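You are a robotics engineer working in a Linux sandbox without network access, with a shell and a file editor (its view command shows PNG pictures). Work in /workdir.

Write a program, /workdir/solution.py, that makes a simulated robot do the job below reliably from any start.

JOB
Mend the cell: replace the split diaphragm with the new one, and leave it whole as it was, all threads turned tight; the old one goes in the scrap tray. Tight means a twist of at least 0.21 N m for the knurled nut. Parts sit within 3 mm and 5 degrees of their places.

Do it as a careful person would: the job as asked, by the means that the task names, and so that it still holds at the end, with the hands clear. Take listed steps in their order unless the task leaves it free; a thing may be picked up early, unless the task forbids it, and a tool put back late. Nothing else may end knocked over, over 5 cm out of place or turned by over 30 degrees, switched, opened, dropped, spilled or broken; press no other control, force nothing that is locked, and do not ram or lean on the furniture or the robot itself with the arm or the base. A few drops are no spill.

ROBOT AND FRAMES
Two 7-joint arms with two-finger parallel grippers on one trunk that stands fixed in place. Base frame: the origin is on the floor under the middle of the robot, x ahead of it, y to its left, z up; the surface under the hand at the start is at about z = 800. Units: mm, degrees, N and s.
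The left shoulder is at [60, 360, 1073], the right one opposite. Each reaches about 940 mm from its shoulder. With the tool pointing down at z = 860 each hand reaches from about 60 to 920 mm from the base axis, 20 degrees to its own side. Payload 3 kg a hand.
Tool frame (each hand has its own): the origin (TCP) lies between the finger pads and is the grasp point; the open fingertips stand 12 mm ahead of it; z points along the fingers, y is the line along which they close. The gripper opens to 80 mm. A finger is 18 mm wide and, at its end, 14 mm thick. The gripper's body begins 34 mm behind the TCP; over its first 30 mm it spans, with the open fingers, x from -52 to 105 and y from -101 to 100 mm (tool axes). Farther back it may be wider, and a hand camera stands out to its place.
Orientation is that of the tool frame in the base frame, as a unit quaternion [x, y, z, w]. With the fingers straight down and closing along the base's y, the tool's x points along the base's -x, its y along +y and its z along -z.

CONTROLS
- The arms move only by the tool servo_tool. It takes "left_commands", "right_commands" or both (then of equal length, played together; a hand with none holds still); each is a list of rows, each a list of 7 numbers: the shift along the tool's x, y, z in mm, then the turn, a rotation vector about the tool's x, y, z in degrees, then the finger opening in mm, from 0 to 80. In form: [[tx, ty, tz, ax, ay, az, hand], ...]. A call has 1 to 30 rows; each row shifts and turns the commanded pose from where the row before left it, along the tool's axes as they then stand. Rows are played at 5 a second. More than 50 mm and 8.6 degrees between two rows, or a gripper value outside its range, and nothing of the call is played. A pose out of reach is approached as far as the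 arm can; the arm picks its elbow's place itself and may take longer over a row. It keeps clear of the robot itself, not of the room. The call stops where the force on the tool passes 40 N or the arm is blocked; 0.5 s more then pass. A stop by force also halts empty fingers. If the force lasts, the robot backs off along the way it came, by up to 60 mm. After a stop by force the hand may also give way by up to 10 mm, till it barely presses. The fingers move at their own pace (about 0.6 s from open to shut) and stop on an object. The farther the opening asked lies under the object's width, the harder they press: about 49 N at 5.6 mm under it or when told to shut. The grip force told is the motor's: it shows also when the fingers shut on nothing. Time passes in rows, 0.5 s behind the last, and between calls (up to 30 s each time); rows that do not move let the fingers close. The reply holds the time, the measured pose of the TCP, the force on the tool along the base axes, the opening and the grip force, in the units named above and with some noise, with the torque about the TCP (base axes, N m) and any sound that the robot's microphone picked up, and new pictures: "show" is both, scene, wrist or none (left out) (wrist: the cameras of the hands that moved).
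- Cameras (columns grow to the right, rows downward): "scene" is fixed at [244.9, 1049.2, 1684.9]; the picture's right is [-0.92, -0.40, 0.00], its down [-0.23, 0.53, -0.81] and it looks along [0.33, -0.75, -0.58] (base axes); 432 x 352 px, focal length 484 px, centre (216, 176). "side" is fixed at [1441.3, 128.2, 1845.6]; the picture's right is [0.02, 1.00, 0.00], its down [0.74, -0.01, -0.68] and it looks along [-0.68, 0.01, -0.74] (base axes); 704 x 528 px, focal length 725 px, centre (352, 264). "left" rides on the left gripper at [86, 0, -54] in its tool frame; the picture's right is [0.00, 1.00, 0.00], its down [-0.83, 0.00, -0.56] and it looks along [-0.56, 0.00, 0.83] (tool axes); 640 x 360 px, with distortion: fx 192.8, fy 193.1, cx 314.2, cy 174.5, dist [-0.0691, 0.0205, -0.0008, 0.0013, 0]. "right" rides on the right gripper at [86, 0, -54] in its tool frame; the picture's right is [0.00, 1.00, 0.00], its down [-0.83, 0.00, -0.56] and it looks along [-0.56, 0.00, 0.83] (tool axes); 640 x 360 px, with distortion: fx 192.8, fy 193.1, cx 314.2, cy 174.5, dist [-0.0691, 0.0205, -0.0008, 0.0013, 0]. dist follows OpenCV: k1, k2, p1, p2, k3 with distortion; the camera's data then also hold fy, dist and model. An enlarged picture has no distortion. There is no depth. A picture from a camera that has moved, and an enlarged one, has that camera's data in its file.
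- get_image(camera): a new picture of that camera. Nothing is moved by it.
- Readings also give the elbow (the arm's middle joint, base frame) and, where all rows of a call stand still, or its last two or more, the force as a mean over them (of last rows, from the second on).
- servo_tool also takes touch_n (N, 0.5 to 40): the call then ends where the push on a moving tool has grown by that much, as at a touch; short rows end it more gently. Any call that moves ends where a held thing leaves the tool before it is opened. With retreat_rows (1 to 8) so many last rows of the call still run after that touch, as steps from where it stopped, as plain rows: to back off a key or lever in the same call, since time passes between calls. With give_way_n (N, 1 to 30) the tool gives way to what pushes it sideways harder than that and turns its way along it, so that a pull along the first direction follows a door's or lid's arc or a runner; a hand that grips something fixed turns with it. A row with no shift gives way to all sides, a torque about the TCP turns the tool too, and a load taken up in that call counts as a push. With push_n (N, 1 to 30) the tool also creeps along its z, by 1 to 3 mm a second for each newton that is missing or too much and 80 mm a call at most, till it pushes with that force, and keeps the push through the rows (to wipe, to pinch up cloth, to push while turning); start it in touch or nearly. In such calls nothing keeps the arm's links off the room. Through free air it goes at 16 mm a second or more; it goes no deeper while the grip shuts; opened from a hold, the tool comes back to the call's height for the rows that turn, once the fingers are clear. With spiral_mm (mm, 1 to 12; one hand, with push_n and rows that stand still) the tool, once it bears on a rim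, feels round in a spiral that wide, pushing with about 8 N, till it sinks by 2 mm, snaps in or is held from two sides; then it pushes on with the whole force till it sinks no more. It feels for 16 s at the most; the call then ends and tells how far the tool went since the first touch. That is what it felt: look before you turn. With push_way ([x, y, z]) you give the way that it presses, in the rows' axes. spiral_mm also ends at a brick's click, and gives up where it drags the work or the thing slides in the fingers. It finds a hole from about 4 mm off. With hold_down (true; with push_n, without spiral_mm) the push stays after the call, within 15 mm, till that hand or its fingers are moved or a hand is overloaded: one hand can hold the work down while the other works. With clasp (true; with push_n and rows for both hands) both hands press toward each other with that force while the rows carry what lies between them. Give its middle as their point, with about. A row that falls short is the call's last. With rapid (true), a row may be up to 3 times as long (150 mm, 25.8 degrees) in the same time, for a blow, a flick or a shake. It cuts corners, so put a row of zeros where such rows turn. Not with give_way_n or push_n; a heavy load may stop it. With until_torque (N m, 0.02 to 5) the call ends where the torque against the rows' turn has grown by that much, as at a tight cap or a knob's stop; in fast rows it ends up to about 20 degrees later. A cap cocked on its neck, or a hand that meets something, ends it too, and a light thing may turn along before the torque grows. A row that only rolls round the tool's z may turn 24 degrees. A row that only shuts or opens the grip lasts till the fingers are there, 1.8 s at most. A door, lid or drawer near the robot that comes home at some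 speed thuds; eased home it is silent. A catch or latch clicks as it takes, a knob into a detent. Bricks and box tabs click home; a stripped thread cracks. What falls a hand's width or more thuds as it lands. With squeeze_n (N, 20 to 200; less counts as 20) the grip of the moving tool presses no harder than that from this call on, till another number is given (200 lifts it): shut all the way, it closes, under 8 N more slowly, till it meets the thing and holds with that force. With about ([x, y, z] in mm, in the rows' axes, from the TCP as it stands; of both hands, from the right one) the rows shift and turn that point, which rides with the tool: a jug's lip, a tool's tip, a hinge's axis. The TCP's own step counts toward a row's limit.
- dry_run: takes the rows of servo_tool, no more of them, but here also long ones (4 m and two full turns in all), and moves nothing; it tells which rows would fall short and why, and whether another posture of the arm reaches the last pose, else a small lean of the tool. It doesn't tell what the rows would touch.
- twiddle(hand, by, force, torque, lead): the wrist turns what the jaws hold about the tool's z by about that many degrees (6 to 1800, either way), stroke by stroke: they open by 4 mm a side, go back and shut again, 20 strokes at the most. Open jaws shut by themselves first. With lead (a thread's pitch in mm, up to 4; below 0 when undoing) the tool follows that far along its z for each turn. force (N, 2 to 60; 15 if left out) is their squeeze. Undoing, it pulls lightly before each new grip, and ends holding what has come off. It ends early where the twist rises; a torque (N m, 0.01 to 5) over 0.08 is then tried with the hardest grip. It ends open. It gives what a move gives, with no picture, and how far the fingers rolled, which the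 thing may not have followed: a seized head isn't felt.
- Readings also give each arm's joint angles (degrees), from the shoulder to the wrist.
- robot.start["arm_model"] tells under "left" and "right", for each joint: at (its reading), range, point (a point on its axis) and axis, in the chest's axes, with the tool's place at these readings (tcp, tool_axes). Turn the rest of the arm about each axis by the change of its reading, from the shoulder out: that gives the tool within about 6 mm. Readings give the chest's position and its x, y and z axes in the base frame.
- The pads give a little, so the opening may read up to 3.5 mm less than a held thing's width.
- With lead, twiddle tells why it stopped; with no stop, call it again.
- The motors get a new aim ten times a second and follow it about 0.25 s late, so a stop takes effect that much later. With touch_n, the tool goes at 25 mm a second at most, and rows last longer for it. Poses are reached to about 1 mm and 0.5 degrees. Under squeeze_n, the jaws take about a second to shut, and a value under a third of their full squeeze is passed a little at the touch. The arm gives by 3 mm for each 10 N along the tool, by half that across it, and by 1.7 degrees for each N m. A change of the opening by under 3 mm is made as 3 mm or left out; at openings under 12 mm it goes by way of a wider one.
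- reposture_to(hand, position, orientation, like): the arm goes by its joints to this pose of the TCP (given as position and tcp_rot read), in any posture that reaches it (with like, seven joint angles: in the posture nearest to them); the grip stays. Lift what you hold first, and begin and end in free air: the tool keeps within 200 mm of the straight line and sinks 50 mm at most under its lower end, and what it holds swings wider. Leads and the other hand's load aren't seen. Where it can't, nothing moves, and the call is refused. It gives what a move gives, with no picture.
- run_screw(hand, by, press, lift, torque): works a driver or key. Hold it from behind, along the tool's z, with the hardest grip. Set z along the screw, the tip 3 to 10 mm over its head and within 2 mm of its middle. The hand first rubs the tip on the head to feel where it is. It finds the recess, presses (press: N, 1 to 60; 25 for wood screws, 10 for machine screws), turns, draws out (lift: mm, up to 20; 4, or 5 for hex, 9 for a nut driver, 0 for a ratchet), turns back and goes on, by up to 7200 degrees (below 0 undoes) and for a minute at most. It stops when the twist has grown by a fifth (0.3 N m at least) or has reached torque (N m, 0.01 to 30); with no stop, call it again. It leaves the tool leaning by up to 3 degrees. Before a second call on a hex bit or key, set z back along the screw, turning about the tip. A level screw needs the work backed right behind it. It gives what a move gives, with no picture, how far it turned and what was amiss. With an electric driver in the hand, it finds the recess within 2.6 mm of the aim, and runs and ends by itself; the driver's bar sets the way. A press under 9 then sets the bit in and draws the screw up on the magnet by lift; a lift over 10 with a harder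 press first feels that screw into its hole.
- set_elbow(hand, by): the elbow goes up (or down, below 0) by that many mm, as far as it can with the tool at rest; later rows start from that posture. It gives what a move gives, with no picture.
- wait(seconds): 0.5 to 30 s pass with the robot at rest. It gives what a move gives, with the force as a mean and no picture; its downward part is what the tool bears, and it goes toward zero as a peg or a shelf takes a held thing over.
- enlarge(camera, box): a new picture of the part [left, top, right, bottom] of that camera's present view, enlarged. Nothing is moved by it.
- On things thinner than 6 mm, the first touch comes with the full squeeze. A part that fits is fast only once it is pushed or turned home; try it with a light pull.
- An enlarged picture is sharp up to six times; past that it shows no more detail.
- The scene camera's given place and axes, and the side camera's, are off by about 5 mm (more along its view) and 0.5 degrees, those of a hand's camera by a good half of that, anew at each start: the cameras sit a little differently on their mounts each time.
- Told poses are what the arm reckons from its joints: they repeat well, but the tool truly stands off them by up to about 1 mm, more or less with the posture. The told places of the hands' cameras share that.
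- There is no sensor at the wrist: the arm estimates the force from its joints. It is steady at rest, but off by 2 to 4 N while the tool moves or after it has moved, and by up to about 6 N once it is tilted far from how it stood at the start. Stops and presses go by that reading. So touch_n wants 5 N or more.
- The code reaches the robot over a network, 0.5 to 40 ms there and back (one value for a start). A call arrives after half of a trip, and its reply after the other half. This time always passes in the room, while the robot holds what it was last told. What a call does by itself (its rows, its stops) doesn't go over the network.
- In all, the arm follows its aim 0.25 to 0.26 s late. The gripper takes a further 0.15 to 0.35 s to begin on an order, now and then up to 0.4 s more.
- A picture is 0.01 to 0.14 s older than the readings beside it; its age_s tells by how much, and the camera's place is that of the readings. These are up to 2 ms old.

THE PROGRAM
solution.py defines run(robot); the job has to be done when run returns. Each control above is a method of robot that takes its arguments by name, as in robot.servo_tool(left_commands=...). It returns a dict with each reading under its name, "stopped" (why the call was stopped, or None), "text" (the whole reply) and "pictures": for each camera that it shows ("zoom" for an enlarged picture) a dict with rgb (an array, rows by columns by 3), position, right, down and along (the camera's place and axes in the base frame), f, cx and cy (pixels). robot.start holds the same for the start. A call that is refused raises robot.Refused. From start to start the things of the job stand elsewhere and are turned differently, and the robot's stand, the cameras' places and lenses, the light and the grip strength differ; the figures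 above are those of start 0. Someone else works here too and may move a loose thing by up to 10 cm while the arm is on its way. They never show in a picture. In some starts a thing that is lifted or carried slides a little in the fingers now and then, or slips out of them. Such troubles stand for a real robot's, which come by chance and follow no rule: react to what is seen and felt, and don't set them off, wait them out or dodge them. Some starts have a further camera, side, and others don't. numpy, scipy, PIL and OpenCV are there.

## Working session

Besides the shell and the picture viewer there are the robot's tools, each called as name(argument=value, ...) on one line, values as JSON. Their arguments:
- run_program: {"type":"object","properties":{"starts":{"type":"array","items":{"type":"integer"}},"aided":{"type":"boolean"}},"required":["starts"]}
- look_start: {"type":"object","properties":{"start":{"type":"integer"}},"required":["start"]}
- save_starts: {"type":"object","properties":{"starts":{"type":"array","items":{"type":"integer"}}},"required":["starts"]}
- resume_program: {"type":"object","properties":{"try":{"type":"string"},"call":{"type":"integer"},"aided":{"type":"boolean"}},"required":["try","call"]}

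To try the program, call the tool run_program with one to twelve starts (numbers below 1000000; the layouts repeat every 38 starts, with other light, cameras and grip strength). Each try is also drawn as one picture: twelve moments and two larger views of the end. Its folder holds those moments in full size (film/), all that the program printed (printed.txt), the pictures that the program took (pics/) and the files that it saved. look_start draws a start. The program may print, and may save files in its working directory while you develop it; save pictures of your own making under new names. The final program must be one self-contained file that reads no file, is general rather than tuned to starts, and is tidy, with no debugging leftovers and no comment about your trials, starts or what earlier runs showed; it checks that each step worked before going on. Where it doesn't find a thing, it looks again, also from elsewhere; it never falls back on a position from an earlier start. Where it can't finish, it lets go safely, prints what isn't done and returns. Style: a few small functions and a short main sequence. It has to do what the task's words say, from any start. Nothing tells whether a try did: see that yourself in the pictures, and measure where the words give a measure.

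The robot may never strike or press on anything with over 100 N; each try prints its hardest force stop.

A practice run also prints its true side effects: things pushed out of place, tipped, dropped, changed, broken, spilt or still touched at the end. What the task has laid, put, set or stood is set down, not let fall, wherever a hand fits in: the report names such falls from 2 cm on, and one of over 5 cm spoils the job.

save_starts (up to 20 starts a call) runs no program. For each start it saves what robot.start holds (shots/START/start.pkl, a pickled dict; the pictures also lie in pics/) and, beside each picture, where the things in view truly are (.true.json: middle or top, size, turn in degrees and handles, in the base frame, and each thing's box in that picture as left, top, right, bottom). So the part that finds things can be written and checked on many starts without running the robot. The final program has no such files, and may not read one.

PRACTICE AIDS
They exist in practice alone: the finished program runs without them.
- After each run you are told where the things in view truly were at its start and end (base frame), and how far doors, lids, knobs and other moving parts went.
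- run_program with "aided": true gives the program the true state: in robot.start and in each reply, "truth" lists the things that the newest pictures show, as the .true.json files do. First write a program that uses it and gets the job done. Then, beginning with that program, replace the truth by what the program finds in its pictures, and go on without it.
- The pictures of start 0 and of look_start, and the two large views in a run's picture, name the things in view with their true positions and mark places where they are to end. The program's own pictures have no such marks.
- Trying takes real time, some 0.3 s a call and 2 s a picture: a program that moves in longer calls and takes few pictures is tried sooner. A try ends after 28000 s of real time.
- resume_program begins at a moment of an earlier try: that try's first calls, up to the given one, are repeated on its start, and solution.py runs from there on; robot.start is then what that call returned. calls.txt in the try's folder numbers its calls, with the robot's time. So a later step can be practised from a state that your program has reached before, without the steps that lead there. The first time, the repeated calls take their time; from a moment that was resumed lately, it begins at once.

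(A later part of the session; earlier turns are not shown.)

```bash
cd /workdir; cat > sb.sh <<'EOF'
#!/bin/bash
# ./sb.sh RUN BEFORE AFTER [width]: the log round each setback
grep -n -B$2 -A$3 "SETBACK" /workdir/runs/$1/log.txt | sed -e "s/stopped in row \([0-9]*\) ([a-z]* hand): /STOP r\1 /" -e "s/the force on the tool changed by as much as was asked.*/touch/" -e "s/'//g" -e "s/, /,/g" -e "s/  */ /g" -e "s/ T \[[^]]*\]//" | cut -c1-${4:-200}
EOF
chmod +x sb.sh; for s in 75 47 45 50 57 70 71; do echo "## $s"; grep TWIST runs/018_start$s/log.txt | cut -c1-260; done; echo; ./sb.sh 018_start75 8 6; ./sb.sh 018_start47 8 8
```

```text
## 75
 913.0 TWIST [0.   0.   0.05 0.13 0.23 0.3  0.43 0.41 0.52 0.54 0.34 0.38 0.22 0.35 0.18 0.22 0.11 0.08 0.04 0.15 0.35 0.33 0.31 0.32 0.34 0.21 0.15 0.29 0.04 0.06 0.02 0.16 0.27 0.44 0.44] -0.01 0.5
 926.6 TWIST [0.   0.   0.36 0.35 0.32 0.47 0.48 0.42 0.63] 0.11 0.3999999999999999
 938.5 TWIST [0.   0.   0.19 0.41 0.45 0.74] 0.16 0.3733333333333332
## 47
 935.8 TWIST [ 0.    0.    0.18  0.23  0.25  0.31  0.24  0.12  0.06  0.22  0.27  0.12  0.42  0.37  0.24  0.14 -0.08  0.42  0.47  0.45  0.47  0.61] 0.15 0.36
 949.1 TWIST [0.   0.   0.56 0.33 0.47 0.39 0.59 0.64] 0.24 0.30000000000000004
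 960.5 TWIST [0.   0.   0.66 0.6  0.58] 0.16 0.45333333333333325
## 45
 758.7 TWIST [0.   0.   0.19 0.3  0.51 0.54 0.51] 0.09 0.43000000000000005
 773.4 TWIST [0.   0.   0.43 0.21 0.12 0.05 0.32 0.46 0.63 0.53] -0.01 0.5499999999999999
 785.0 TWIST [0.   0.   0.53 0.73 0.71] 0.22 0.43666666666666665
## 50
 855.9 TWIST [ 0.    0.    0.02  0.05 -0.01  0.07  0.18  0.35  0.41  0.39  0.21  0.38  0.38  0.31  0.33  0.34  0.28  0.23  0.16  0.11  0.11  0.36  0.57  0.62] 0.12 0.3966666666666666
 887.5 TWIST [0.   0.   0.07 0.32 0.29 0.46 0.44 0.44 0.18 0.37 0.36 0.26 0.16 0.14 0.   0.08 0.34 0.57 0.4  0.48 0.4  0.28 0.13 0.3  0.24 0.11 0.15 0.04 0.38 0.59 0.53 0.42] 0.04 0.47333333333333333
 921.1 TWIST [ 0.    0.    0.31  0.38  0.38  0.32  0.27  0.22  0.17  0.11 -0.08  0.2   0.33  0.49  0.4   0.42  0.24  0.28  0.27  0.15  0.08  0.02 -0.04  0.01  0.2   0.48  0.42  0.32  0.33  0.21  0.12  0.13  0.2   0.07  0.03] -0.07 0.5066666666666666
## 57
 755.2 TWIST [ 0.    0.    0.16 -0.16  0.2   0.21  0.3   0.33  0.57  0.46  0.57] -0.02 0.5533333333333332
 766.9 TWIST [0.   0.   0.48 0.48 0.52 0.71] 0.03 0.5399999999999999
 781.0 TWIST [ 0.    0.    0.12  0.17 -0.08  0.17  0.44  0.64  0.54] 0.06 0.48000000000000004
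## 70
 932.1 TWIST [ 0.    0.    0.03 -0.07  0.21  0.22  0.44  0.52  0.47  0.57] 0.06 0.4599999999999999
 947.0 TWIST [0.   0.   0.18 0.03 0.09 0.12 0.46 0.55 0.55] 0.05 0.47000000000000003
 960.0 TWIST [0.   0.   0.2  0.33 0.24 0.69 0.66] 0.1 0.42999999999999994
## 71
 790.6 TWIST [0.   0.   0.11 0.16 0.34 0.28 0.42 0.56 0.52 0.53] -0.01 0.5466666666666666
 812.7 TWIST [0.   0.   0.43 0.2  0.47 0.4  0.52 0.49 0.34 0.24 0.34 0.26 0.17 0.18 0.08 0.05 0.34 0.58 0.6 ] 0.0 0.5066666666666666
 846.6 TWIST [ 0.    0.    0.41  0.41  0.34  0.55  0.46  0.46  0.36  0.41  0.18  0.19  0.21 -0.01  0.02 -0.22  0.2   0.39  0.52  0.4   0.44  0.33  0.31  0.37  0.25  0.18  0.09 -0.16  0.1   0.32  0.51  0.47  0.36  0.35  0.3 ] -0.04 0.53

102- 178.7 #105 l 1 {} p [779.3,-13.2,895.0] F [0.3,-1.4,-0.2] o 36.1 0.0 j [38,61,-17,53,4,61,61] 
103- 180.8 #106 l 8 {rapid: True} p [780.6,-2.9,893.2] F [4.0,0.3,5.4] o 36.7 2.9 j [16,60,16,55,-3,61,-62] 
104- 181.9 #107 l 1 {squeeze_n: 200} p [785.6,-0.9,893.8] F [22.1,-3.3,1.9] o 26.2 37.6 j [16,60,16,54,-3,60,-62] 
105- 183.7 #108 l 6 {rapid: True} p [778.4,-13.9,894.1] F [13.9,-11.4,0.0] o 26.2 38.0 j [38,60,-16,54,3,61,62] 
106- 185.4 #109 l 1 {} p [778.4,-13.9,894.0] F [0.1,0.9,-0.3] o 36.1 0.1 j [38,61,-15,53,3,61,61] 
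107- 187.6 #110 l 8 {rapid: True} p [780.7,-2.0,893.2] F [5.9,1.9,5.0] o 36.7 2.4 j [16,60,17,55,-4,61,-62] 
108- 188.5 #111 l 1 {squeeze_n: 200} p [782.8,-0.8,893.9] F [4.0,-1.4,-2.7] o 31.9 2.4 j [16,60,17,55,-4,60,-62] STOP r1 the force on the tool passed its limit at 53 N (the readings [stops so far: 1,t
109- 190.0 #112 l 1 {} p [782.9,-0.8,894.1] F [0.5,-2.2,-0.3] o 41.8 0.0 j [16,60,17,55,-4,60,-62] [stops so far: 1,the hardest at 53 N]
110: 190.0 SETBACK the fingers missed the nut
111- 191.2 #113 l 1 {} p [782.9,-0.8,894.1] F [0.5,-2.4,-0.3] o 79.9 0.0 j [16,60,17,55,-4,60,-62] [stops so far: 1,the hardest at 53 N]
112- 193.9 #114 l 11 {rapid: True} p [758.9,4.0,1000.1] F [0.6,-2.5,-0.4] o 79.9 0.0 j [25,54,4,46,-3,80,1] [stops so far: 1,the hardest at 53 N]
113- 193.9 TRUTH [(knurled n,[786.0,-9.0,883.0],0,24.0),(knurled n,[700.0,-47.0,876.0],0,-96.0),(knurled n,[711.0,46.0,876.0],0,-96.0)]
114- 193.9 SIGHT #115 nut near [786.16 -9.27 845. 0. ] -> OK [785.42 -8.83 893.67 -0.1 0.7 -0. ] q 0.81 [(knurled n,[786.0,-9.0,883.0],0,24.0)]
115- 197.2 #116 l 10 {rapid: True} p [785.6,-7.5,931.1] F [0.6,-1.7,-0.7] o 79.9 0.0 j [17,61,17,47,-4,68,-61] [stops so far: 1,the hardest at 53 N]
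116- 198.9 #117 l 1 {} p [786.1,-7.4,930.8] F [0.1,-2.5,0.2] o 36.5 0.0 j [17,61,17,47,-4,68,-61] [stops so far: 1,the hardest at 53 N]
379- 654.8 #374 l 1 {} p [802.3,42.6,897.1] F [1.7,-0.9,-0.8] o 35.9 0.0 j [13,63,18,49,-9,66,-59] [stops so far: 1,the hardest at 40 N]
380- 656.9 #375 l 8 {rapid: True} p [800.8,39.5,897.8] F [2.2,0.1,2.9] o 35.9 0.2 j [28,62,-8,49,0,66,62] [stops so far: 1,the hardest at 40 N]
381- 658.0 #376 l 1 {squeeze_n: 25} p [801.0,39.4,897.9] F [2.1,-0.6,2.7] o 26.0 23.6 j [28,62,-7,49,0,66,62] [stops so far: 1,the hardest at 40 N]
382- 659.9 #377 l 6 {rapid: True} p [803.3,44.4,897.3] F [7.7,1.3,-0.3] o 26.0 23.5 j [13,63,18,48,-10,67,-59] [stops so far: 1,the hardest at 40 N]
383- 661.5 #378 l 1 {} p [803.3,44.3,897.3] F [3.5,-1.8,0.6] o 36.1 0.0 j [13,63,18,48,-10,67,-59] [stops so far: 1,the hardest at 40 N]
384- 663.6 #379 l 8 {rapid: True} p [800.4,39.5,898.2] F [3.9,-0.3,0.6] o 36.1 0.0 j [29,61,-8,50,0,66,62] [stops so far: 1,the hardest at 40 N]
385- 664.9 #380 l 1 {squeeze_n: 25} p [800.9,39.5,899.9] F [2.2,-1.7,3.7] o 18.1 0.2 j [28,61,-8,50,0,66,62] [stops so far: 1,the hardest at 40 N]
386- 666.5 #381 l 1 {} p [800.7,39.7,899.9] F [3.7,-0.2,-0.6] o 41.2 0.1 j [29,61,-8,50,0,66,62] [stops so far: 1,the hardest at 40 N]
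387: 666.5 SETBACK the fingers missed the nut
388- 667.9 #382 l 1 {} p [800.7,39.7,899.9] F [3.6,-0.2,-0.6] o 80.0 0.0 j [29,61,-8,50,0,66,62] [stops so far: 1,the hardest at 40 N]
389- 670.6 #383 l 11 {rapid: True} p [776.8,53.0,998.1] F [4.1,-0.9,1.4] o 80.0 0.0 j [21,52,4,50,-3,78,1] [stops so far: 1,the hardest at 40 N]
390- 670.6 TRUTH [(knurled n,[804.0,42.0,877.0],0,176.0),(knurled n,[729.0,195.0,810.0],0,-151.0),(knurled n,[610.0,144.0,810.0],0,-132.0)]
391- 670.6 SIGHT #384 nut near [803.6 41.1 845. 0. ] -> OK [799.11 43.22 892.58 1.59 2.88 -0. ] q 0.81 [(knurled n,[804.0,42.0,877.0],0,176.0)]
392- 673.7 #385 l 8 {} p [797.1,43.9,957.7] F [3.4,-1.1,0.8] o 80.0 0.1 j [22,51,2,59,-3,62,7] [stops so far: 1,the hardest at 40 N]
393- 675.4 #386 l 1 {} p [797.1,43.9,957.8] F [3.4,-1.1,0.8] o 42.0 0.1 j [22,51,2,59,-3,62,7] [stops so far: 1,the hardest at 40 N]
394- 675.4 SIGHT #387 nut near [799.11 43.22 892.58 -0. ] -> OK [801.61 42.13 888.56 0.53 1.41 -0. ] q 0.75 [(knurled n,[804.0,42.0,877.0],0,176.0)]
395- 678.4 #388 l 12 {touch_n: 8} p [799.8,42.9,905.4] F [3.7,-3.6,0.4] o 42.0 0.1 j [22,55,2,60,-3,57,7] [stops so far: 1,the hardest at 40 N]
396- 679.6 #389 l 3 {touch_n: 8} p [799.7,42.7,897.3] F [2.7,-1.6,-0.2] o 42.0 0.0 j [22,56,2,60,-3,57,7] [stops so far: 1,the hardest at 40 N]
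397- 680.5 #390 l 2 {touch_n: 8} p [800.2,42.6,893.1] F [2.4,-2.1,0.3] o 42.0 0.0 j [22,56,2,60,-3,56,7] [stops so far: 1,the hardest at 40 N]
398- 681.7 #391 l 1 {squeeze_n: 45} p [800.1,42.5,893.1] F [2.2,-2.4,0.3] o 26.9 30.8 j [22,56,2,60,-3,56,7] [stops so far: 1,the hardest at 40 N]
399- 683.1 #392 l 9 {touch_n: 20} p [799.9,42.6,893.6] F [1.7,-2.7,0.8] o 26.9 31.1 j [22,57,2,59,-3,57,7] STOP r4 touch
400- 684.0 #393 l 1 {} p [799.8,42.5,893.9] F [2.8,-2.9,0.4] o 37.0 0.1 j [22,56,2,60,-3,56,8] [stops so far: 1,the hardest at 40 N]
401: 684.0 SETBACK the nut does not come free
402- 686.4 #394 l 9 {rapid: True} p [802.9,40.6,930.9] F [2.0,-3.6,-2.5] o 37.0 0.1 j [29,60,-8,46,0,70,61] [stops so far: 1,the hardest at 40 N]
403- 687.1 #395 l 1 {} p [802.9,40.6,931.0] F [2.0,-3.5,-2.4] o 37.0 0.1 j [29,60,-8,46,0,70,61] [stops so far: 1,the hardest at 40 N]
404- 688.9 #396 l 6 {touch_n: 8} p [802.7,40.6,908.0] F [4.2,-2.3,-1.2] o 37.0 0.0 j [29,62,-8,47,1,68,61] [stops so far: 1,the hardest at 40 N]
405- 690.0 #397 l 3 {touch_n: 8} p [801.6,40.0,899.9] F [2.2,-0.8,-1.3] o 37.0 0.1 j [29,62,-8,48,0,66,61] [stops so far: 1,the hardest at 40 N]
406- 691.0 #398 l 2 {touch_n: 8} p [802.6,40.7,895.9] F [1.3,-1.2,0.0] o 37.0 0.1 j [29,62,-8,48,1,66,61] [stops so far: 1,the hardest at 40 N]
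407- 692.3 #399 l 1 {squeeze_n: 25} p [802.6,40.7,895.9] F [1.4,-1.2,0.0] o 26.2 23.3 j [29,62,-8,48,1,66,61] [stops so far: 1,the hardest at 40 N]
408- 694.1 #400 l 6 {rapid: True} p [803.6,42.5,895.4] F [3.6,-4.0,1.1] o 26.0 23.1 j [14,63,17,48,-9,66,-59] [stops so far: 1,the hardest at 40 N]
409- 695.2 #401 l 1 {} p [803.5,43.5,894.6] F [3.6,0.7,0.6] o 36.1 0.1 j [14,63,17,48,-9,66,-59] [stops so far: 1,the hardest at 40 N]
```

```bash
cd /workdir && ./sb.sh 018_start46 7 4 | head -50; echo; ./sb.sh 018_start67 22 3 | head -44
```

```text
186- 361.3 SIGHT #182 split diaphragm near [641.28 109.89 858. -0.44] -> OK [641.1 109.93 858.08 -0.57 0.38 -0.44] q 0.84 [(split dia,[641.0,111.0,852.0],0,-90.0)]
187- 364.1 #183 r 11 {touch_n: 8} p [640.8,110.9,874.8] F [0.0,1.1,-1.5] o 68.1 0.0 j [30,50,12,74,-11,58,-13] 
188- 365.2 #184 r 3 {touch_n: 8} p [641.2,109.7,865.3] F [0.0,-0.8,-1.0] o 68.1 0.1 j [30,50,12,74,-11,57,-13] 
189- 366.1 #185 r 2 {touch_n: 8} p [641.1,110.0,862.5] F [-0.4,-0.8,-0.7] o 68.1 0.1 j [30,50,12,74,-11,57,-13] 
190- 367.3 #186 r 1 {squeeze_n: 45} p [641.1,109.9,862.5] F [-0.3,-0.8,-0.7] o 52.2 44.1 j [30,50,12,74,-11,57,-13] 
191- 369.6 #187 r 9 {touch_n: 20} p [641.2,109.4,898.1] F [0.4,1.4,-1.7] o 52.2 44.7 j [30,48,12,74,-11,60,-13] 
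192- 372.4 #188 r 16 {} p [611.9,-136.9,990.4] F [1.1,0.4,0.9] o 42.5 0.0 j [16,13,6,114,-2,53,-2] STOP r11 the held thing left the tool; the commanded pose is now th [heard: thud]
193: 372.4 SETBACK the split diaphragm slipped out of the fingers
194- 373.5 #189 l 1 {} p [380.4,504.5,1130.9] F [-0.7,1.8,0.8] o 79.5 0.1 j [10,-43,-27,144,-19,76,-7] 
195- 377.9 #190 r 19 {} p [379.4,-503.3,1130.3] F [0.0,1.1,0.0] o 45.5 0.1 j [-6,-39,-15,145,-10,74,-15] 
196- 383.4 #191 l 25 {} p [596.3,-123.9,1000.1] F [-0.6,2.4,1.0] o 79.5 0.1 j [42,35,0,78,0,67,0] 
197- 383.4 TRUTH [(new diaph,[760.0,81.0,805.0],0,66.0),(split dia,[624.0,-101.0,805.0],0,-115.0)]
--
201- 396.3 #195 r 1 {} p [625.6,-101.6,879.8] F [2.1,0.4,-0.7] o 68.5 0.0 j [19,27,6,111,-4,42,-21] 
202- 396.3 SIGHT #196 split diaphragm near [ 623.12 -101.8 813.75 -0.44] -> OK [ 623.28 -101.31 810.97 -0.39 0.07 -0.44] q 0.86 [(split dia,[624.0,-101.0,805.0],0,-115.0)]
203- 399.3 #197 r 12 {touch_n: 8} p [625.8,-101.9,828.9] F [0.3,2.3,0.1] o 68.5 0.1 j [20,32,4,111,-3,36,-22] 
204- 400.6 #198 r 4 {touch_n: 8} p [623.1,-100.6,819.5] F [0.5,1.6,-0.2] o 68.5 0.0 j [21,33,4,111,-4,35,-21] 
205- 401.5 #199 r 2 {touch_n: 8} p [623.1,-101.9,814.7] F [-0.2,0.8,-0.3] o 68.5 0.0 j [21,34,4,112,-4,35,-21] 
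206- 402.9 #200 r 1 {squeeze_n: 45} p [623.1,-102.0,814.8] F [0.0,0.6,-0.3] o 44.0 4.5 j [21,34,4,112,-4,35,-21] 
207- 404.0 #201 r 1 {} p [623.1,-102.0,814.7] F [0.0,0.8,-0.4] o 68.1 0.0 j [21,34,4,112,-4,35,-21] 
208: 404.0 SETBACK the fingers missed the split diaphragm
209- 404.7 #202 l 1 {} p [380.8,504.7,1132.3] F [-0.5,2.1,-0.5] o 79.5 0.0 j [9,-43,-27,144,-18,76,-7] 
210- 410.1 #203 r 24 {} p [381.2,-505.3,1130.0] F [1.3,1.3,-1.9] o 68.1 0.1 j [-6,-39,-15,145,-10,73,-15] 
211- 415.4 #204 l 24 {} p [610.1,-87.3,997.5] F [-0.9,3.5,0.3] o 79.5 0.1 j [40,33,-1,83,0,65,0] 
212- 415.4 TRUTH [(new diaph,[760.0,81.0,805.0],0,66.0),(split dia,[624.0,-101.0,805.0],0,-116.0)]
--
216- 427.9 #208 r 1 {} p [624.4,-103.0,874.6] F [0.3,2.0,-1.2] o 68.1 0.1 j [19,27,6,112,-4,41,-21] 
217- 427.9 SIGHT #209 split diaphragm near [ 623.68 -101.93 812.17 -0.44] -> OK [ 623.57 -101.66 810.92 -0.27 0.09 -0.44] q 0.86 [(split dia,[624.0,-101.0,805.0],0,-116.0)]
218- 430.7 #210 r 11 {touch_n: 8} p [623.9,-102.8,825.1] F [0.2,1.1,-0.5] o 68.1 0.1 j [20,33,5,111,-5,36,-20] 
219- 431.9 #211 r 3 {touch_n: 8} p [623.4,-102.3,818.6] F [-0.4,1.4,-1.7] o 68.1 0.1 j [20,34,5,111,-5,36,-20] 
220- 432.8 #212 r 2 {touch_n: 8} p [623.6,-101.0,814.7] F [0.0,0.4,-1.9] o 68.1 0.0 j [20,34,5,111,-5,35,-20] 
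221- 434.1 #213 r 1 {squeeze_n: 45} p [623.6,-100.9,815.1] F [-0.2,0.9,-1.4] o 43.7 4.6 j [20,34,5,111,-5,35,-20] 
222- 435.2 #214 r 1 {} p [623.6,-100.9,815.1] F [-0.4,0.6,-1.6] o 68.5 0.1 j [20,34,5,111,-5,35,-20] 
223: 435.2 SETBACK the fingers missed the split diaphragm
224- 436.0 #215 l 1 {} p [380.7,504.1,1131.9] F [-0.8,1.6,-0.1] o 79.5 0.0 j [9,-43,-27,144,-18,76,-6] 
225- 441.3 #216 r 24 {} p [381.7,-505.2,1131.3] F [-0.5,1.4,-0.3] o 68.5 0.1 j [-6,-39,-15,144,-10,74,-15] 
226- 446.7 #217 l 24 {} p [606.9,-89.1,999.9] F [0.4,1.3,0.3] o 79.5 0.1 j [40,32,-1,83,0,65,0] 
227- 446.7 TRUTH [(new diaph,[760.0,81.0,805.0],0,66.0),(split dia,[624.0,-101.0,805.0],0,-116.0)]
--
231- 459.2 #221 r 1 {} p [624.8,-101.6,876.5] F [0.5,1.7,-0.8] o 68.5 0.0 j [19,27,6,112,-4,41,-21] 
232- 459.2 SIGHT #222 split diaphragm near [ 623.7 -101.77 812.01 -0.44] -> OK [ 623.65 -101.24 810.84 -0.4 0.08 -0.44] q 0.88 [(split dia,[624.0,-101.0,805.0],0,-116.0)]
233- 462.0 #223 r 11 {touch_n: 8} p [624.5,-101.4,827.4] F [-0.2,1.3,-1.5] o 68.5 0.0 j [20,33,5,111,-5,36,-21] 
234- 463.1 #224 r 3 {touch_n: 8} p [623.8,-101.2,818.9] F [-0.3,1.6,-0.3] o 68.5 0.1 j [20,34,5,111,-5,35,-20] 
235- 464.1 #225 r 2 {touch_n: 8} p [623.8,-101.2,814.5] F [-1.0,1.9,1.0] o 68.5 0.1 j [20,34,5,111,-5,35,-20] 
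236- 465.2 #226 r 1 {squeeze_n: 45} p [623.8,-101.0,814.8] F [-0.6,2.2,1.7] o 45.1 2.7 j [20,34,5,111,-5,35,-20] 
237- 466.3 #227 r 1 {} p [623.8,-101.1,814.8] F [-0.5,1.7,0.7] o 68.1 0.0 j [20,34,5,111,-5,35,-20] 
238: 466.3 SETBACK the fingers missed the split diaphragm
239- 467.0 #228 l 1 {} p [379.9,504.1,1129.5] F [-0.3,1.8,1.5] o 79.5 0.1 j [9,-43,-27,145,-18,76,-7] 
240- 472.4 #229 r 24 {} p [379.7,-505.1,1130.0] F [1.5,2.0,-2.7] o 68.1 0.0 j [-6,-39,-15,145,-10,74,-15] 
241- 477.7 #230 l 24 {} p [609.7,-88.1,1001.9] F [0.7,1.9,0.8] o 79.5 0.1 j [41,32,-2,83,2,65,-1] 

186- 353.6 SIGHT #182 split diaphragm near [752.63 175.29 858. -1.08] -> OK [753.22 175.33 857.78 -0.18 0.35 -1.08] q 0.90 [(split dia,[752.0,175.0,852.0],0,-91.0)]
187- 356.4 #183 l 11 {touch_n: 8} p [753.7,174.7,875.1] F [-1.3,0.5,1.1] o 67.7 0.1 j [16,42,-2,85,2,52,11] 
188- 357.5 #184 l 3 {touch_n: 8} p [752.6,175.8,864.8] F [-1.7,-0.2,-0.3] o 67.7 0.1 j [16,43,-2,85,2,51,11] 
189- 358.4 #185 l 2 {touch_n: 8} p [753.7,175.4,861.5] F [-1.6,-0.2,-0.1] o 67.7 0.1 j [16,44,-2,85,2,51,11] 
190- 359.5 #186 l 1 {squeeze_n: 45} p [753.7,175.4,861.5] F [-1.6,-0.2,0.0] o 52.9 35.6 j [16,44,-2,85,2,51,11] 
191- 361.9 #187 l 9 {touch_n: 20} p [753.4,175.3,897.0] F [-1.0,0.3,-1.3] o 52.9 36.2 j [16,41,-2,85,2,54,11] 
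192- 365.6 #188 l 15 {} p [500.6,-0.2,849.1] F [-0.5,0.2,-1.2] o 52.9 35.9 j [29,24,10,123,-7,34,4] 
193- 365.6 SIGHT #189 split diaphragm near [500. 0. 846. -39.23] -> OK [500.22 0.24 845.64 -0.08 0.71 -39.23] q 0.99 [(split dia,[499.0,0.0,840.0],0,-127.0)]
194- 367.6 #190 l 7 {touch_n: 6} p [500.5,-0.1,821.6] F [-0.1,0.3,0.2] o 52.9 35.6 j [30,27,9,123,-8,30,6] 
195- 369.5 #191 l 8 {touch_n: 6} p [501.0,-0.2,814.3] F [-0.3,1.1,0.0] o 52.9 36.0 j [30,28,9,123,-8,29,6] STOP r7 touch
196- 370.6 #192 l 1 {} p [501.0,-0.2,814.3] F [-0.4,1.1,-0.4] o 63.0 0.0 j [30,28,9,123,-8,29,6] 
197- 372.1 #193 l 5 {} p [500.5,0.1,874.2] F [-1.2,-0.1,-1.0] o 63.0 0.1 j [29,20,10,124,-6,36,4] 
198- 372.1 SIGHT #194 split diaphragm near [500. 0. 811. -39.23] -> OK [500.52 0.1 811.14 0.02 0.41 -39.23] q 0.91 [(split dia,[500.0,0.0,805.0],0,-127.0)]
199- 377.8 #195 l 24 {} p [379.7,503.7,1131.3] F [-0.7,-1.7,0.6] o 63.0 0.0 j [-2,-40,-18,145,-12,74,-13] 
200- 383.1 #196 r 24 {} p [499.2,-0.3,874.2] F [0.8,0.4,-1.4] o 79.9 0.1 j [22,21,17,123,-10,37,7] 
201- 384.2 #197 r 1 {} p [499.0,-0.1,874.3] F [0.6,0.2,-1.5] o 68.0 0.0 j [22,21,17,124,-10,37,7] 
202- 384.2 SIGHT #198 split diaphragm near [500.52 0.1 811.14 -39.23] -> OK [499.82 0.72 810.68 -0.37 0.17 -39.23] q 0.84 [(split dia,[500.0,0.0,805.0],0,-127.0)]
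203- 387.0 #199 r 11 {touch_n: 8} p [498.7,1.2,826.5] F [0.8,-0.4,-0.8] o 68.0 0.0 j [24,27,15,123,-13,32,9] 
204- 388.1 #200 r 3 {touch_n: 8} p [499.7,0.4,818.6] F [0.1,-0.3,-1.2] o 68.0 0.1 j [24,28,14,123,-13,31,9] 
205- 389.1 #201 r 2 {touch_n: 8} p [499.8,0.7,814.1] F [1.0,-0.6,-1.0] o 68.0 0.1 j [24,29,14,122,-13,30,9] 
206- 390.2 #202 r 1 {squeeze_n: 45} p [499.7,0.7,814.4] F [0.9,-0.5,-0.5] o 45.7 3.2 j [24,29,14,122,-13,30,9] 
207- 391.3 #203 r 1 {} p [499.7,0.6,814.3] F [0.7,-0.2,-1.0] o 67.7 0.0 j [24,29,14,122,-13,30,9] 
208: 391.3 SETBACK the fingers missed the split diaphragm
209- 392.4 #204 l 1 {} p [379.7,503.6,1131.3] F [-1.7,-0.7,0.2] o 79.9 0.0 j [-2,-40,-18,145,-12,74,-13] 
210- 397.9 #205 r 25 {} p [381.0,-503.5,1131.5] F [0.3,-0.5,-0.4] o 67.7 0.2 j [-8,-39,-14,145,-9,74,-16] 
211- 402.7 #206 l 21 {} p [483.9,13.4,1001.5] F [-0.7,0.2,-0.5] o 79.9 0.1 j [25,5,14,124,-1,52,1] 
212- 402.7 TRUTH [(new diaph,[719.0,19.0,805.0],0,24.0),(split dia,[499.0,0.0,805.0],0,-128.0)]
213- 402.7 SIGHT #207 split diaphragm near [499.82 0.72 845. -39.23] -> OK [499.12 1.16 813.89 0.45 2. -39.23] q 0.96 [(split dia,[499.0,0.0,805.0],0,-128.0)]
214- 408.7 #208 l 21 {} p [380.6,504.2,1129.6] F [-2.0,0.3,0.2] o 79.9 0.0 j [-1,-40,-19,145,-12,74,-13] 
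215- 414.0 #209 r 24 {} p [499.6,0.6,876.1] F [1.9,1.1,-1.1] o 67.7 0.1 j [22,21,18,123,-10,37,7] 
216- 414.7 #210 r 1 {} p [499.8,0.5,876.4] F [1.8,1.2,-1.1] o 67.7 0.1 j [22,21,18,123,-10,37,7] 
217- 414.7 SIGHT #211 split diaphragm near [499.12 1.16 813.89 -39.23] -> OK [499.43 1.23 811.2 -0.57 0.3 -39.23] q 0.91 [(split dia,[499.0,0.0,805.0],0,-128.0)]
218- 417.7 #212 r 12 {touch_n: 8} p [500.1,0.9,825.8] F [1.3,-0.1,-0.5] o 67.7 0.1 j [24,27,15,123,-14,32,9] 
219- 418.8 #213 r 3 {touch_n: 8} p [499.6,0.7,818.9] F [-0.3,-1.4,0.2] o 67.7 0.0 j [24,28,15,122,-14,31,10] 
220- 419.8 #214 r 2 {touch_n: 8} p [499.8,0.8,814.8] F [1.4,-0.8,0.4] o 67.7 0.1 j [24,29,15,122,-14,31,10] 
221- 420.9 #215 r 1 {squeeze_n: 45} p [499.8,0.8,814.9] F [1.2,-0.8,1.2] o 45.4 2.8 j [24,29,15,122,-14,31,10] 
222- 422.0 #216 r 1 {} p [499.8,0.8,814.9] F [1.3,-0.8,0.6] o 68.4 0.1 j [24,29,15,122,-14,31,10] 
223: 422.0 SETBACK the fingers missed the split diaphragm
224- 422.7 #217 l 1 {} p [380.5,504.2,1129.6] F [-2.2,0.8,0.0] o 79.9 0.1 j [-1,-40,-19,145,-12,74,-13] 
225- 428.2 #218 r 25 {} p [378.8,-503.9,1130.4] F [1.6,-0.7,-0.2] o 68.4 0.1 j [-8,-39,-13,145,-9,74,-16] 
226- 433.0 #219 l 21 {} p [484.8,14.2,1002.0] F [-1.2,-0.2,0.0] o 79.9 0.2 j [26,5,14,124,-1,52,1] 
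227- 433.0 TRUTH [(new diaph,[719.0,19.0,805.0],0,24.0),(split dia,[499.0,0.0,805.0],0,-129.0)]
228- 433.0 SIGHT #220 split diaphragm near [499.43 1.23 845. -39.23] -> OK [498.87 1.17 813.83 0.36 2.54 -39.23] q 0.99 [(split dia,[499.0,0.0,805.0],0,-129.0)]
229- 439.0 #221 l 21 {} p [379.7,503.9,1129.8] F [-1.5,0.0,-0.2] o 79.9 0.0 j [-2,-40,-18,145,-12,74,-13] 
```

```bash
cd /workdir && cat > sl.sh <<'EOF'
#!/bin/bash
# ./sl.sh RUN FROM TO [width]: lines of the log
sed -n "$2,$3p" /workdir/runs/$1/log.txt | sed -e "s/stopped in row \([0-9]*\) ([a-z]* hand): /STOP r\1 /" -e "s/the force on the tool changed by as much as was asked.*/touch/" -e "s/'//g" -e "s/, /,/g" -e "s/  */ /g" -e "s/ T \[[^]]*\]//" -e "s/.stops so far.*//" | cut -c1-${4:-170}
EOF
chmod +x sl.sh; grep CAL runs/018_start75/log.txt; grep level runs/018_start75/log.txt;  ./sl.sh 018_start75 28 62; echo ...; ./sl.sh 018_start75 116 135; echo; grep level runs/018_start47/log.txt; ./sl.sh 018_start47 325 380
```

```text
  17.5 CAL (array([ 0.08, -0.21, -0.26,  0.99, -1.05, -2.  ]), array([732.48,  -3.37, 886.  ,   0.  ,   0.  ,  -6.26])) q 0.88
  30.5 CAL (array([ 0.09, -0.22, -0.25,  0.99, -0.63, -2.58]), array([732.48,  -3.37, 886.  ,   0.  ,   0.  ,  -6.28])) q 0.88
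  48.6 CAL (array([-0.04, -0.01,  0.06,  1.25,  0.32,  4.33]), array([732.48,  -3.37, 886.  ,   0.  ,   0.  ,  -6.27])) q 0.93
  48.6 tray [ 705.34 -288.74  830.      0.      0.     12.53] leaflet [910.7  -57.62 800.     0.     0.    -2.  ] new [604.08 -85.7  812.81   1.11  -2.    -6.28] level 0.7000000000000455
 48.6 ===== undo a nut call 31
 54.3 #32 r 24 {} p [381.1,-504.9,1130.7] F [0.7,1.0,-0.1] o 80.1 0.0 j [-8,-39,-13,145,-8,73,-16] 
 55.6 #33 set_elbow l p [380.3,503.8,1132.0] F [1.6,-1.3,1.5] j [0,-40,-19,144,-13,74,-12]
 61.4 #34 l 26 {} p [788.3,-4.4,928.7] F [-0.2,-3.0,-0.2] o 80.1 0.1 j [24,60,1,47,11,67,-66] 
 63.0 #35 l 1 {} p [788.3,-4.3,929.2] F [0.1,-3.0,-0.2] o 36.7 0.1 j [24,60,1,48,11,67,-66] 
 64.8 #36 l 6 {touch_n: 8} p [788.3,-4.5,906.3] F [1.7,-1.9,0.8] o 36.7 0.1 j [24,61,1,48,11,65,-66] 
 65.9 #37 l 3 {touch_n: 8} p [785.7,-6.3,899.9] F [2.6,-0.8,-1.0] o 36.7 0.1 j [24,61,1,50,11,64,-66] 
 66.8 #38 l 2 {touch_n: 8} p [785.9,-7.5,894.7] F [1.1,-1.6,0.3] o 36.7 0.1 j [24,62,1,50,11,64,-66] 
 68.5 #39 l 1 {squeeze_n: 200} p [786.1,-6.5,894.9] F [2.3,0.7,-0.2] o 26.4 41.5 j [24,62,1,49,11,64,-66] 
 70.2 #40 l 6 {rapid: True} p [783.9,-10.7,894.8] F [1.5,-0.9,-3.3] o 26.4 41.4 j [43,65,-29,49,17,65,58] 
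 71.3 #41 l 1 {} p [784.1,-11.0,897.6] F [0.6,-0.4,1.5] o 36.3 0.0 j [43,65,-29,48,17,65,58] 
 73.5 #42 l 8 {rapid: True} p [785.9,-6.8,894.9] F [0.8,-1.4,-0.5] o 36.3 0.1 j [25,62,0,49,11,64,-67] 
 74.7 #43 l 1 {squeeze_n: 200} p [785.9,-6.8,894.8] F [1.6,-1.1,-0.5] o 26.0 37.4 j [25,62,0,49,11,64,-67] 
 76.5 #44 l 6 {rapid: True} p [783.9,-10.6,895.6] F [6.1,-1.6,-5.1] o 26.0 36.6 j [44,65,-30,49,17,64,58] 
 77.9 #45 l 1 {} p [784.0,-10.6,895.7] F [1.3,-0.1,0.0] o 37.0 0.2 j [43,65,-30,49,17,65,58] 
 80.0 #46 l 8 {rapid: True} p [785.1,-6.7,894.7] F [-0.6,-1.2,0.0] o 37.0 0.0 j [24,62,2,49,9,64,-66] 
 81.1 #47 l 1 {squeeze_n: 200} p [785.8,-6.6,894.9] F [3.5,-1.8,-0.6] o 26.8 33.4 j [24,61,2,51,9,63,-66] 
 83.0 #48 l 6 {rapid: True} p [783.2,-11.1,895.5] F [1.5,-1.9,-3.0] o 26.4 40.3 j [43,64,-28,50,16,64,58] 
 84.1 #49 l 1 {} p [782.9,-10.8,897.0] F [1.0,-1.6,-0.6] o 36.5 0.2 j [43,64,-28,50,16,64,58] 
 86.2 #50 l 8 {rapid: True} p [785.1,-6.2,894.0] F [0.5,-1.3,0.6] o 36.5 0.0 j [24,61,1,50,10,64,-66] 
 87.3 #51 l 1 {squeeze_n: 200} p [786.0,-6.1,894.2] F [3.9,-1.8,0.9] o 26.8 35.9 j [24,61,1,50,10,64,-66] 
 89.1 #52 l 6 {rapid: True} p [783.4,-11.0,894.6] F [6.0,-4.3,-1.0] o 26.8 35.1 j [43,65,-29,50,16,64,58] 
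 90.4 #53 l 1 {} p [783.4,-11.0,894.6] F [-0.3,-1.3,0.8] o 37.0 0.0 j [43,65,-29,49,16,64,58] 
 92.6 #54 l 8 {rapid: True} p [784.0,-6.0,894.1] F [1.4,-1.6,-0.6] o 37.0 0.0 j [23,61,3,51,8,63,-66] 
 93.7 #55 l 1 {squeeze_n: 200} p [785.9,-5.5,893.6] F [5.8,-1.7,-0.5] o 26.2 37.6 j [23,61,3,50,8,63,-66] 
 95.4 #56 l 6 {rapid: True} p [783.0,-11.4,894.1] F [6.4,-5.1,-1.8] o 26.2 37.7 j [42,64,-27,50,15,64,58] 
 96.8 #57 l 1 {} p [783.1,-11.4,894.1] F [-1.0,-0.7,-0.1] o 36.1 0.1 j [42,65,-27,49,15,64,58] 
 99.1 #58 l 8 {rapid: True} p [784.0,-6.0,893.3] F [1.8,-1.4,-0.6] o 36.1 0.0 j [22,61,5,51,7,63,-66] 
 100.2 #59 l 1 {squeeze_n: 200} p [786.0,-5.4,893.8] F [7.1,-1.8,-0.1] o 26.8 36.8 j [22,61,5,50,7,63,-66] 
 101.9 #60 l 6 {rapid: True} p [781.4,-12.4,894.6] F [4.5,-7.8,-1.1] o 26.2 33.8 j [42,64,-26,50,14,64,58] 
 103.9 #61 l 1 {} p [781.4,-12.4,894.6] F [0.2,-1.3,-0.3] o 36.1 0.0 j [42,64,-26,50,14,64,58] 
 106.0 #62 l 8 {rapid: True} p [783.6,-5.6,893.4] F [0.5,-1.8,0.5] o 36.1 0.1 j [22,61,6,52,6,62,-65] 
 107.2 #63 l 1 {squeeze_n: 200} p [785.7,-5.0,893.6] F [8.0,-3.3,0.1] o 27.1 38.0 j [22,61,6,51,6,62,-65] 
 108.9 #64 l 6 {rapid: True} p [781.9,-11.7,894.3] F [8.3,-5.0,-3.1] o 26.8 36.5 j [42,64,-25,50,13,64,59] 
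 110.5 #65 l 1 {} p [781.9,-11.8,894.3] F [0.9,-0.4,-1.4] o 37.0 0.1 j [42,64,-25,50,13,64,59] 
...
 198.9 #117 l 1 {} p [786.1,-7.4,930.8] F [0.1,-2.5,0.2] o 36.5 0.0 j [17,61,17,47,-4,68,-61] 
 200.6 #118 l 6 {touch_n: 8} p [786.5,-6.7,907.8] F [0.9,-1.5,0.3] o 36.5 0.1 j [17,62,17,48,-4,65,-62] 
 201.7 #119 l 3 {touch_n: 8} p [785.6,-6.7,899.2] F [1.2,-2.0,0.5] o 36.5 0.2 j [17,62,17,49,-4,64,-62] 
 202.7 #120 l 2 {touch_n: 8} p [786.0,-6.8,895.5] F [1.1,-2.7,-0.2] o 36.5 0.0 j [17,63,16,49,-4,64,-62] 
 204.4 #121 l 1 {squeeze_n: 200} p [785.9,-6.8,895.4] F [0.7,-2.6,0.1] o 26.2 41.6 j [17,63,16,49,-4,64,-62] 
 206.1 #122 l 6 {rapid: True} p [784.1,-10.5,895.9] F [-0.9,0.5,-1.7] o 26.2 41.7 j [36,63,-14,49,2,64,62] 
 207.2 #123 l 1 {} p [783.5,-11.0,898.4] F [0.3,-1.2,1.0] o 36.3 0.0 j [36,62,-14,50,2,64,62] 
 209.4 #124 l 8 {rapid: True} p [785.0,-6.9,894.6] F [-1.0,-1.7,0.6] o 36.3 0.1 j [16,63,17,50,-5,63,-62] 
 210.5 #125 l 1 {squeeze_n: 200} p [786.2,-7.0,895.2] F [2.3,-1.7,0.6] o 27.3 38.1 j [16,63,17,50,-5,63,-62] 
 212.3 #126 l 6 {rapid: True} p [783.9,-10.6,895.6] F [6.2,-3.5,-0.5] o 27.1 38.2 j [36,62,-13,50,1,64,63] 
 214.3 #127 l 1 {} p [784.0,-10.6,895.6] F [0.2,-1.0,0.0] o 37.2 0.0 j [36,62,-13,49,1,64,63] 
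 216.4 #128 l 8 {rapid: True} p [785.4,-6.8,895.0] F [0.0,-1.5,0.7] o 37.2 0.1 j [16,63,18,49,-5,64,-62] 
 217.6 #129 l 1 {squeeze_n: 200} p [785.9,-6.8,895.0] F [2.4,-1.1,0.6] o 27.1 37.5 j [16,63,18,49,-5,64,-61] 
 219.3 #130 l 6 {rapid: True} p [783.6,-10.4,897.0] F [4.8,-1.3,-1.9] o 27.1 37.7 j [36,62,-13,49,1,64,63] 
 221.0 #131 l 6 {touch_n: 10} p [782.9,-10.9,917.5] F [-0.7,-0.7,-1.7] o 27.1 37.6 j [36,61,-13,49,1,66,62] 
 221.0 ===== lay the nut aside call 131
 224.3 #132 l 12 {rapid: True} p [629.9,147.7,855.4] F [-0.3,-1.4,-0.5] o 27.1 37.7 j [21,25,0,124,1,19,-1] 
 224.3 SIGHT #133 nut near [632.48 146.63 855. -20.45] -> OK [631.85 146.96 853.95 -0.29 -3.42 -20.45] q 0.94 [(knurled n,[632.0,147.0,844.0],3,-31.0)]
 226.3 #134 l 7 {touch_n: 6} p [630.8,147.7,828.1] F [-0.1,-1.0,-0.3] o 27.1 37.6 j [21,29,-1,121,0,21,0] 
 228.3 #135 l 8 {touch_n: 6} p [631.3,147.4,821.7] F [1.6,-1.7,0.4] o 27.1 37.5 j [21,30,-1,121,0,20,0] STOP r7 touch

  49.1 tray [ 712.06 -284.49  830.      0.      0.     86.63] leaflet [946.02   0.59 800.     0.     0.     3.  ] new [ 784.26 -139.8   810.5     0.44    0.74   -3.19] level 0.39999999999997726
 562.8 #320 l 6 {rapid: True} p [803.4,43.5,895.3] F [5.4,-2.3,-1.6] o 27.5 20.2 j [13,63,19,48,-11,67,-59] 
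 564.0 #321 l 1 {} p [803.4,43.5,895.3] F [4.4,-2.6,-1.3] o 36.5 0.1 j [13,63,19,48,-11,67,-59] 
 566.2 #322 l 8 {rapid: True} p [801.8,39.7,897.0] F [4.2,-0.1,0.3] o 36.5 0.0 j [28,62,-6,48,-1,66,62] 
 568.2 #323 l 1 {squeeze_n: 25} p [801.8,40.1,895.7] F [4.0,-1.7,-0.2] o 26.7 20.6 j [28,62,-6,48,-1,66,62] 
 569.9 #324 l 6 {rapid: True} p [803.3,43.2,895.4] F [4.4,-3.3,1.9] o 26.5 20.1 j [13,64,19,48,-10,67,-59] 
 571.0 #325 l 1 {} p [803.1,43.0,895.3] F [2.9,-2.9,1.9] o 36.5 0.1 j [13,64,19,48,-10,67,-59] 
 573.3 #326 l 8 {rapid: True} p [802.0,39.7,896.8] F [3.9,-0.9,-0.6] o 36.5 0.1 j [28,62,-6,48,-1,66,62] 
 575.3 #327 l 1 {squeeze_n: 25} p [801.7,39.9,896.6] F [3.1,-0.3,-1.0] o 27.3 20.7 j [28,62,-6,48,-1,66,62] 
 577.2 #328 l 6 {rapid: True} p [803.3,43.5,896.1] F [3.1,-1.1,3.4] o 27.3 20.4 j [13,63,19,48,-10,66,-59] 
 578.3 #329 l 1 {} p [803.0,43.3,895.1] F [3.9,-1.1,0.4] o 37.2 0.0 j [13,63,19,49,-10,66,-59] 
 580.5 #330 l 8 {rapid: True} p [801.4,39.9,897.0] F [3.9,-1.8,0.6] o 37.2 0.0 j [28,62,-7,48,-1,67,62] 
 582.3 #331 l 1 {squeeze_n: 25} p [801.4,39.9,897.0] F [4.2,-1.5,0.3] o 27.3 20.9 j [28,62,-7,48,-1,67,62] 
 584.1 #332 l 6 {rapid: True} p [803.3,43.8,896.5] F [3.6,2.2,2.3] o 27.3 20.6 j [13,63,18,48,-10,67,-59] 
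 585.5 #333 l 1 {} p [803.0,42.7,895.2] F [3.5,-2.5,0.1] o 36.3 0.0 j [13,63,18,48,-10,67,-59] 
 587.7 #334 l 8 {rapid: True} p [801.6,39.4,896.6] F [4.4,-2.5,0.7] o 36.3 0.0 j [27,62,-5,48,-3,66,63] 
 589.6 #335 l 1 {squeeze_n: 25} p [801.7,39.8,896.4] F [4.4,-2.4,0.9] o 26.5 21.0 j [27,62,-5,48,-3,66,63] 
 591.4 #336 l 6 {rapid: True} p [803.5,43.6,896.0] F [3.5,0.1,1.2] o 26.5 21.5 j [12,64,20,48,-12,67,-59] 
 592.5 #337 l 1 {} p [803.3,43.3,895.8] F [3.1,-1.1,1.3] o 36.3 0.1 j [12,63,20,48,-12,67,-58] 
 594.7 #338 l 8 {rapid: True} p [801.4,39.7,896.3] F [5.4,-1.4,0.2] o 36.3 0.0 j [27,62,-5,48,-2,66,63] 
 596.6 #339 l 1 {squeeze_n: 25} p [801.5,39.7,896.5] F [5.8,-1.1,0.1] o 27.3 20.4 j [27,62,-5,48,-2,66,63] 
 598.4 #340 l 6 {rapid: True} p [803.4,44.1,896.1] F [3.6,0.2,-0.6] o 27.1 20.5 j [12,63,20,48,-11,67,-59] 
 599.5 #341 l 1 {} p [803.0,42.7,896.2] F [3.2,-1.2,-0.8] o 37.2 0.0 j [12,64,20,48,-11,67,-58] 
 601.7 #342 l 8 {rapid: True} p [801.5,40.2,896.3] F [2.3,-2.5,0.0] o 37.2 0.0 j [28,62,-6,49,-2,66,63] 
 603.6 #343 l 1 {squeeze_n: 25} p [801.7,39.9,896.4] F [3.5,-3.2,-0.1] o 27.3 21.1 j [28,62,-6,49,-2,66,63] 
 605.5 #344 l 6 {rapid: True} p [803.2,43.8,895.8] F [7.4,-0.9,0.2] o 27.3 20.4 j [12,63,19,48,-11,66,-59] 
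 607.0 #345 l 1 {} p [803.0,43.2,896.0] F [3.8,-2.2,0.5] o 36.3 0.0 j [12,63,19,48,-11,66,-59] 
 609.2 #346 l 8 {rapid: True} p [801.9,39.9,897.1] F [3.1,-1.8,2.1] o 36.3 0.0 j [28,62,-6,48,-1,66,62] 
 611.1 #347 l 1 {squeeze_n: 25} p [802.0,40.1,896.5] F [2.4,-1.3,-0.6] o 26.2 21.4 j [28,62,-6,48,-1,66,62] 
 613.0 #348 l 6 {rapid: True} p [803.3,43.4,895.9] F [7.7,-1.0,-0.4] o 26.2 20.9 j [12,63,19,48,-11,66,-59] 
 614.3 #349 l 1 {} p [803.3,43.4,895.8] F [3.5,-0.4,-0.7] o 36.3 0.0 j [12,63,19,48,-10,67,-59] 
 616.5 #350 l 8 {rapid: True} p [801.7,40.1,897.4] F [5.2,0.1,-0.5] o 36.3 0.1 j [28,62,-7,49,-1,66,62] 
 617.8 #351 l 1 {squeeze_n: 25} p [801.9,39.9,897.0] F [4.6,2.1,-0.3] o 27.1 22.9 j [28,62,-6,48,-1,66,62] 
 619.6 #352 l 6 {rapid: True} p [803.3,43.6,896.5] F [5.6,-0.8,-0.1] o 27.1 22.9 j [13,63,19,48,-10,67,-59] 
 621.0 #353 l 1 {} p [803.3,43.5,896.5] F [2.1,-1.5,-0.2] o 37.0 0.1 j [13,63,19,48,-10,67,-59] 
 623.1 #354 l 8 {rapid: True} p [801.2,39.8,897.4] F [3.7,-0.5,0.0] o 37.0 0.0 j [28,61,-7,49,-1,66,62] 
 624.5 #355 l 1 {squeeze_n: 25} p [801.6,39.5,897.4] F [3.9,0.9,-0.8] o 26.9 23.4 j [28,62,-7,48,-1,66,62] 
 626.2 #356 l 6 {rapid: True} p [803.2,44.2,896.5] F [3.6,-0.4,0.1] o 26.9 22.9 j [13,63,19,49,-10,66,-59] 
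 627.2 #357 l 1 {} p [802.8,42.6,896.5] F [2.4,-1.7,0.4] o 36.8 0.1 j [13,63,18,48,-10,66,-59] 
 629.3 #358 l 8 {rapid: True} p [800.8,40.0,897.3] F [3.0,-2.4,-1.8] o 36.8 0.2 j [28,62,-7,49,-1,66,62] 
 631.2 #359 l 1 {squeeze_n: 25} p [801.2,39.7,897.1] F [2.9,-3.0,-2.1] o 26.0 20.5 j [28,62,-7,48,-1,66,62] 
 633.0 #360 l 6 {rapid: True} p [803.3,44.4,896.8] F [3.5,2.8,-0.3] o 26.0 21.2 j [13,63,18,48,-10,67,-59] 
 634.1 #361 l 1 {} p [802.8,42.4,897.2] F [1.8,-1.1,-0.1] o 36.1 0.1 j [13,63,18,48,-10,66,-59] 
 634.1 SIGHT #362 nut near [803.37 41.36 886. 0. ] -> OK [803.6 41.1 887.9 -0.14 0.04 0. ] q 0.95 [(knurled n,[804.0,42.0,878.0],0,-84.0)]
 636.4 #363 l 8 {rapid: True} p [801.2,39.8,897.1] F [1.9,-3.1,-0.9] o 36.1 0.1 j [28,62,-7,49,0,66,62] 
 638.2 #364 l 1 {squeeze_n: 25} p [801.6,39.6,897.1] F [2.8,-2.0,-1.7] o 26.9 20.6 j [28,62,-7,48,0,66,62] 
 640.0 #365 l 6 {rapid: True} p [803.2,44.1,896.7] F [5.7,1.5,0.0] o 26.9 20.2 j [13,63,18,49,-10,66,-59] 
 641.3 #366 l 1 {} p [802.8,42.7,896.7] F [4.4,-1.3,-0.8] o 37.0 0.1 j [13,63,18,49,-10,66,-59] 
 643.5 #367 l 8 {rapid: True} p [800.7,39.7,897.2] F [3.2,-1.6,-0.5] o 37.0 0.0 j [28,61,-7,49,0,66,62] 
 645.4 #368 l 1 {squeeze_n: 25} p [800.9,39.2,897.6] F [4.9,-4.7,0.3] o 26.9 20.7 j [28,62,-7,49,0,66,62] 
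 647.1 #369 l 6 {rapid: True} p [803.3,44.6,897.2] F [2.5,3.5,0.2] o 26.9 21.0 j [13,63,18,48,-10,67,-59] 
 648.3 #370 l 1 {} p [802.6,43.0,896.9] F [2.6,-0.2,1.0] o 37.0 0.0 j [13,63,18,49,-10,66,-59] 
 650.4 #371 l 8 {rapid: True} p [801.1,40.1,897.8] F [4.3,-0.2,0.8] o 37.0 0.1 j [28,62,-7,48,0,66,62] 
 651.8 #372 l 1 {squeeze_n: 25} p [801.5,39.7,897.8] F [4.5,-0.7,0.7] o 26.0 23.4 j [28,62,-7,48,0,66,62] 
 653.6 #373 l 6 {rapid: True} p [803.3,43.9,897.2] F [6.4,-0.4,-1.8] o 26.0 23.7 j [13,63,18,49,-10,66,-59] 
 654.8 #374 l 1 {} p [802.3,42.6,897.1] F [1.7,-0.9,-0.8] o 35.9 0.0 j [13,63,18,49,-9,66,-59] 
 656.9 #375 l 8 {rapid: True} p [800.8,39.5,897.8] F [2.2,0.1,2.9] o 35.9 0.2 j [28,62,-8,49,0,66,62] 
```

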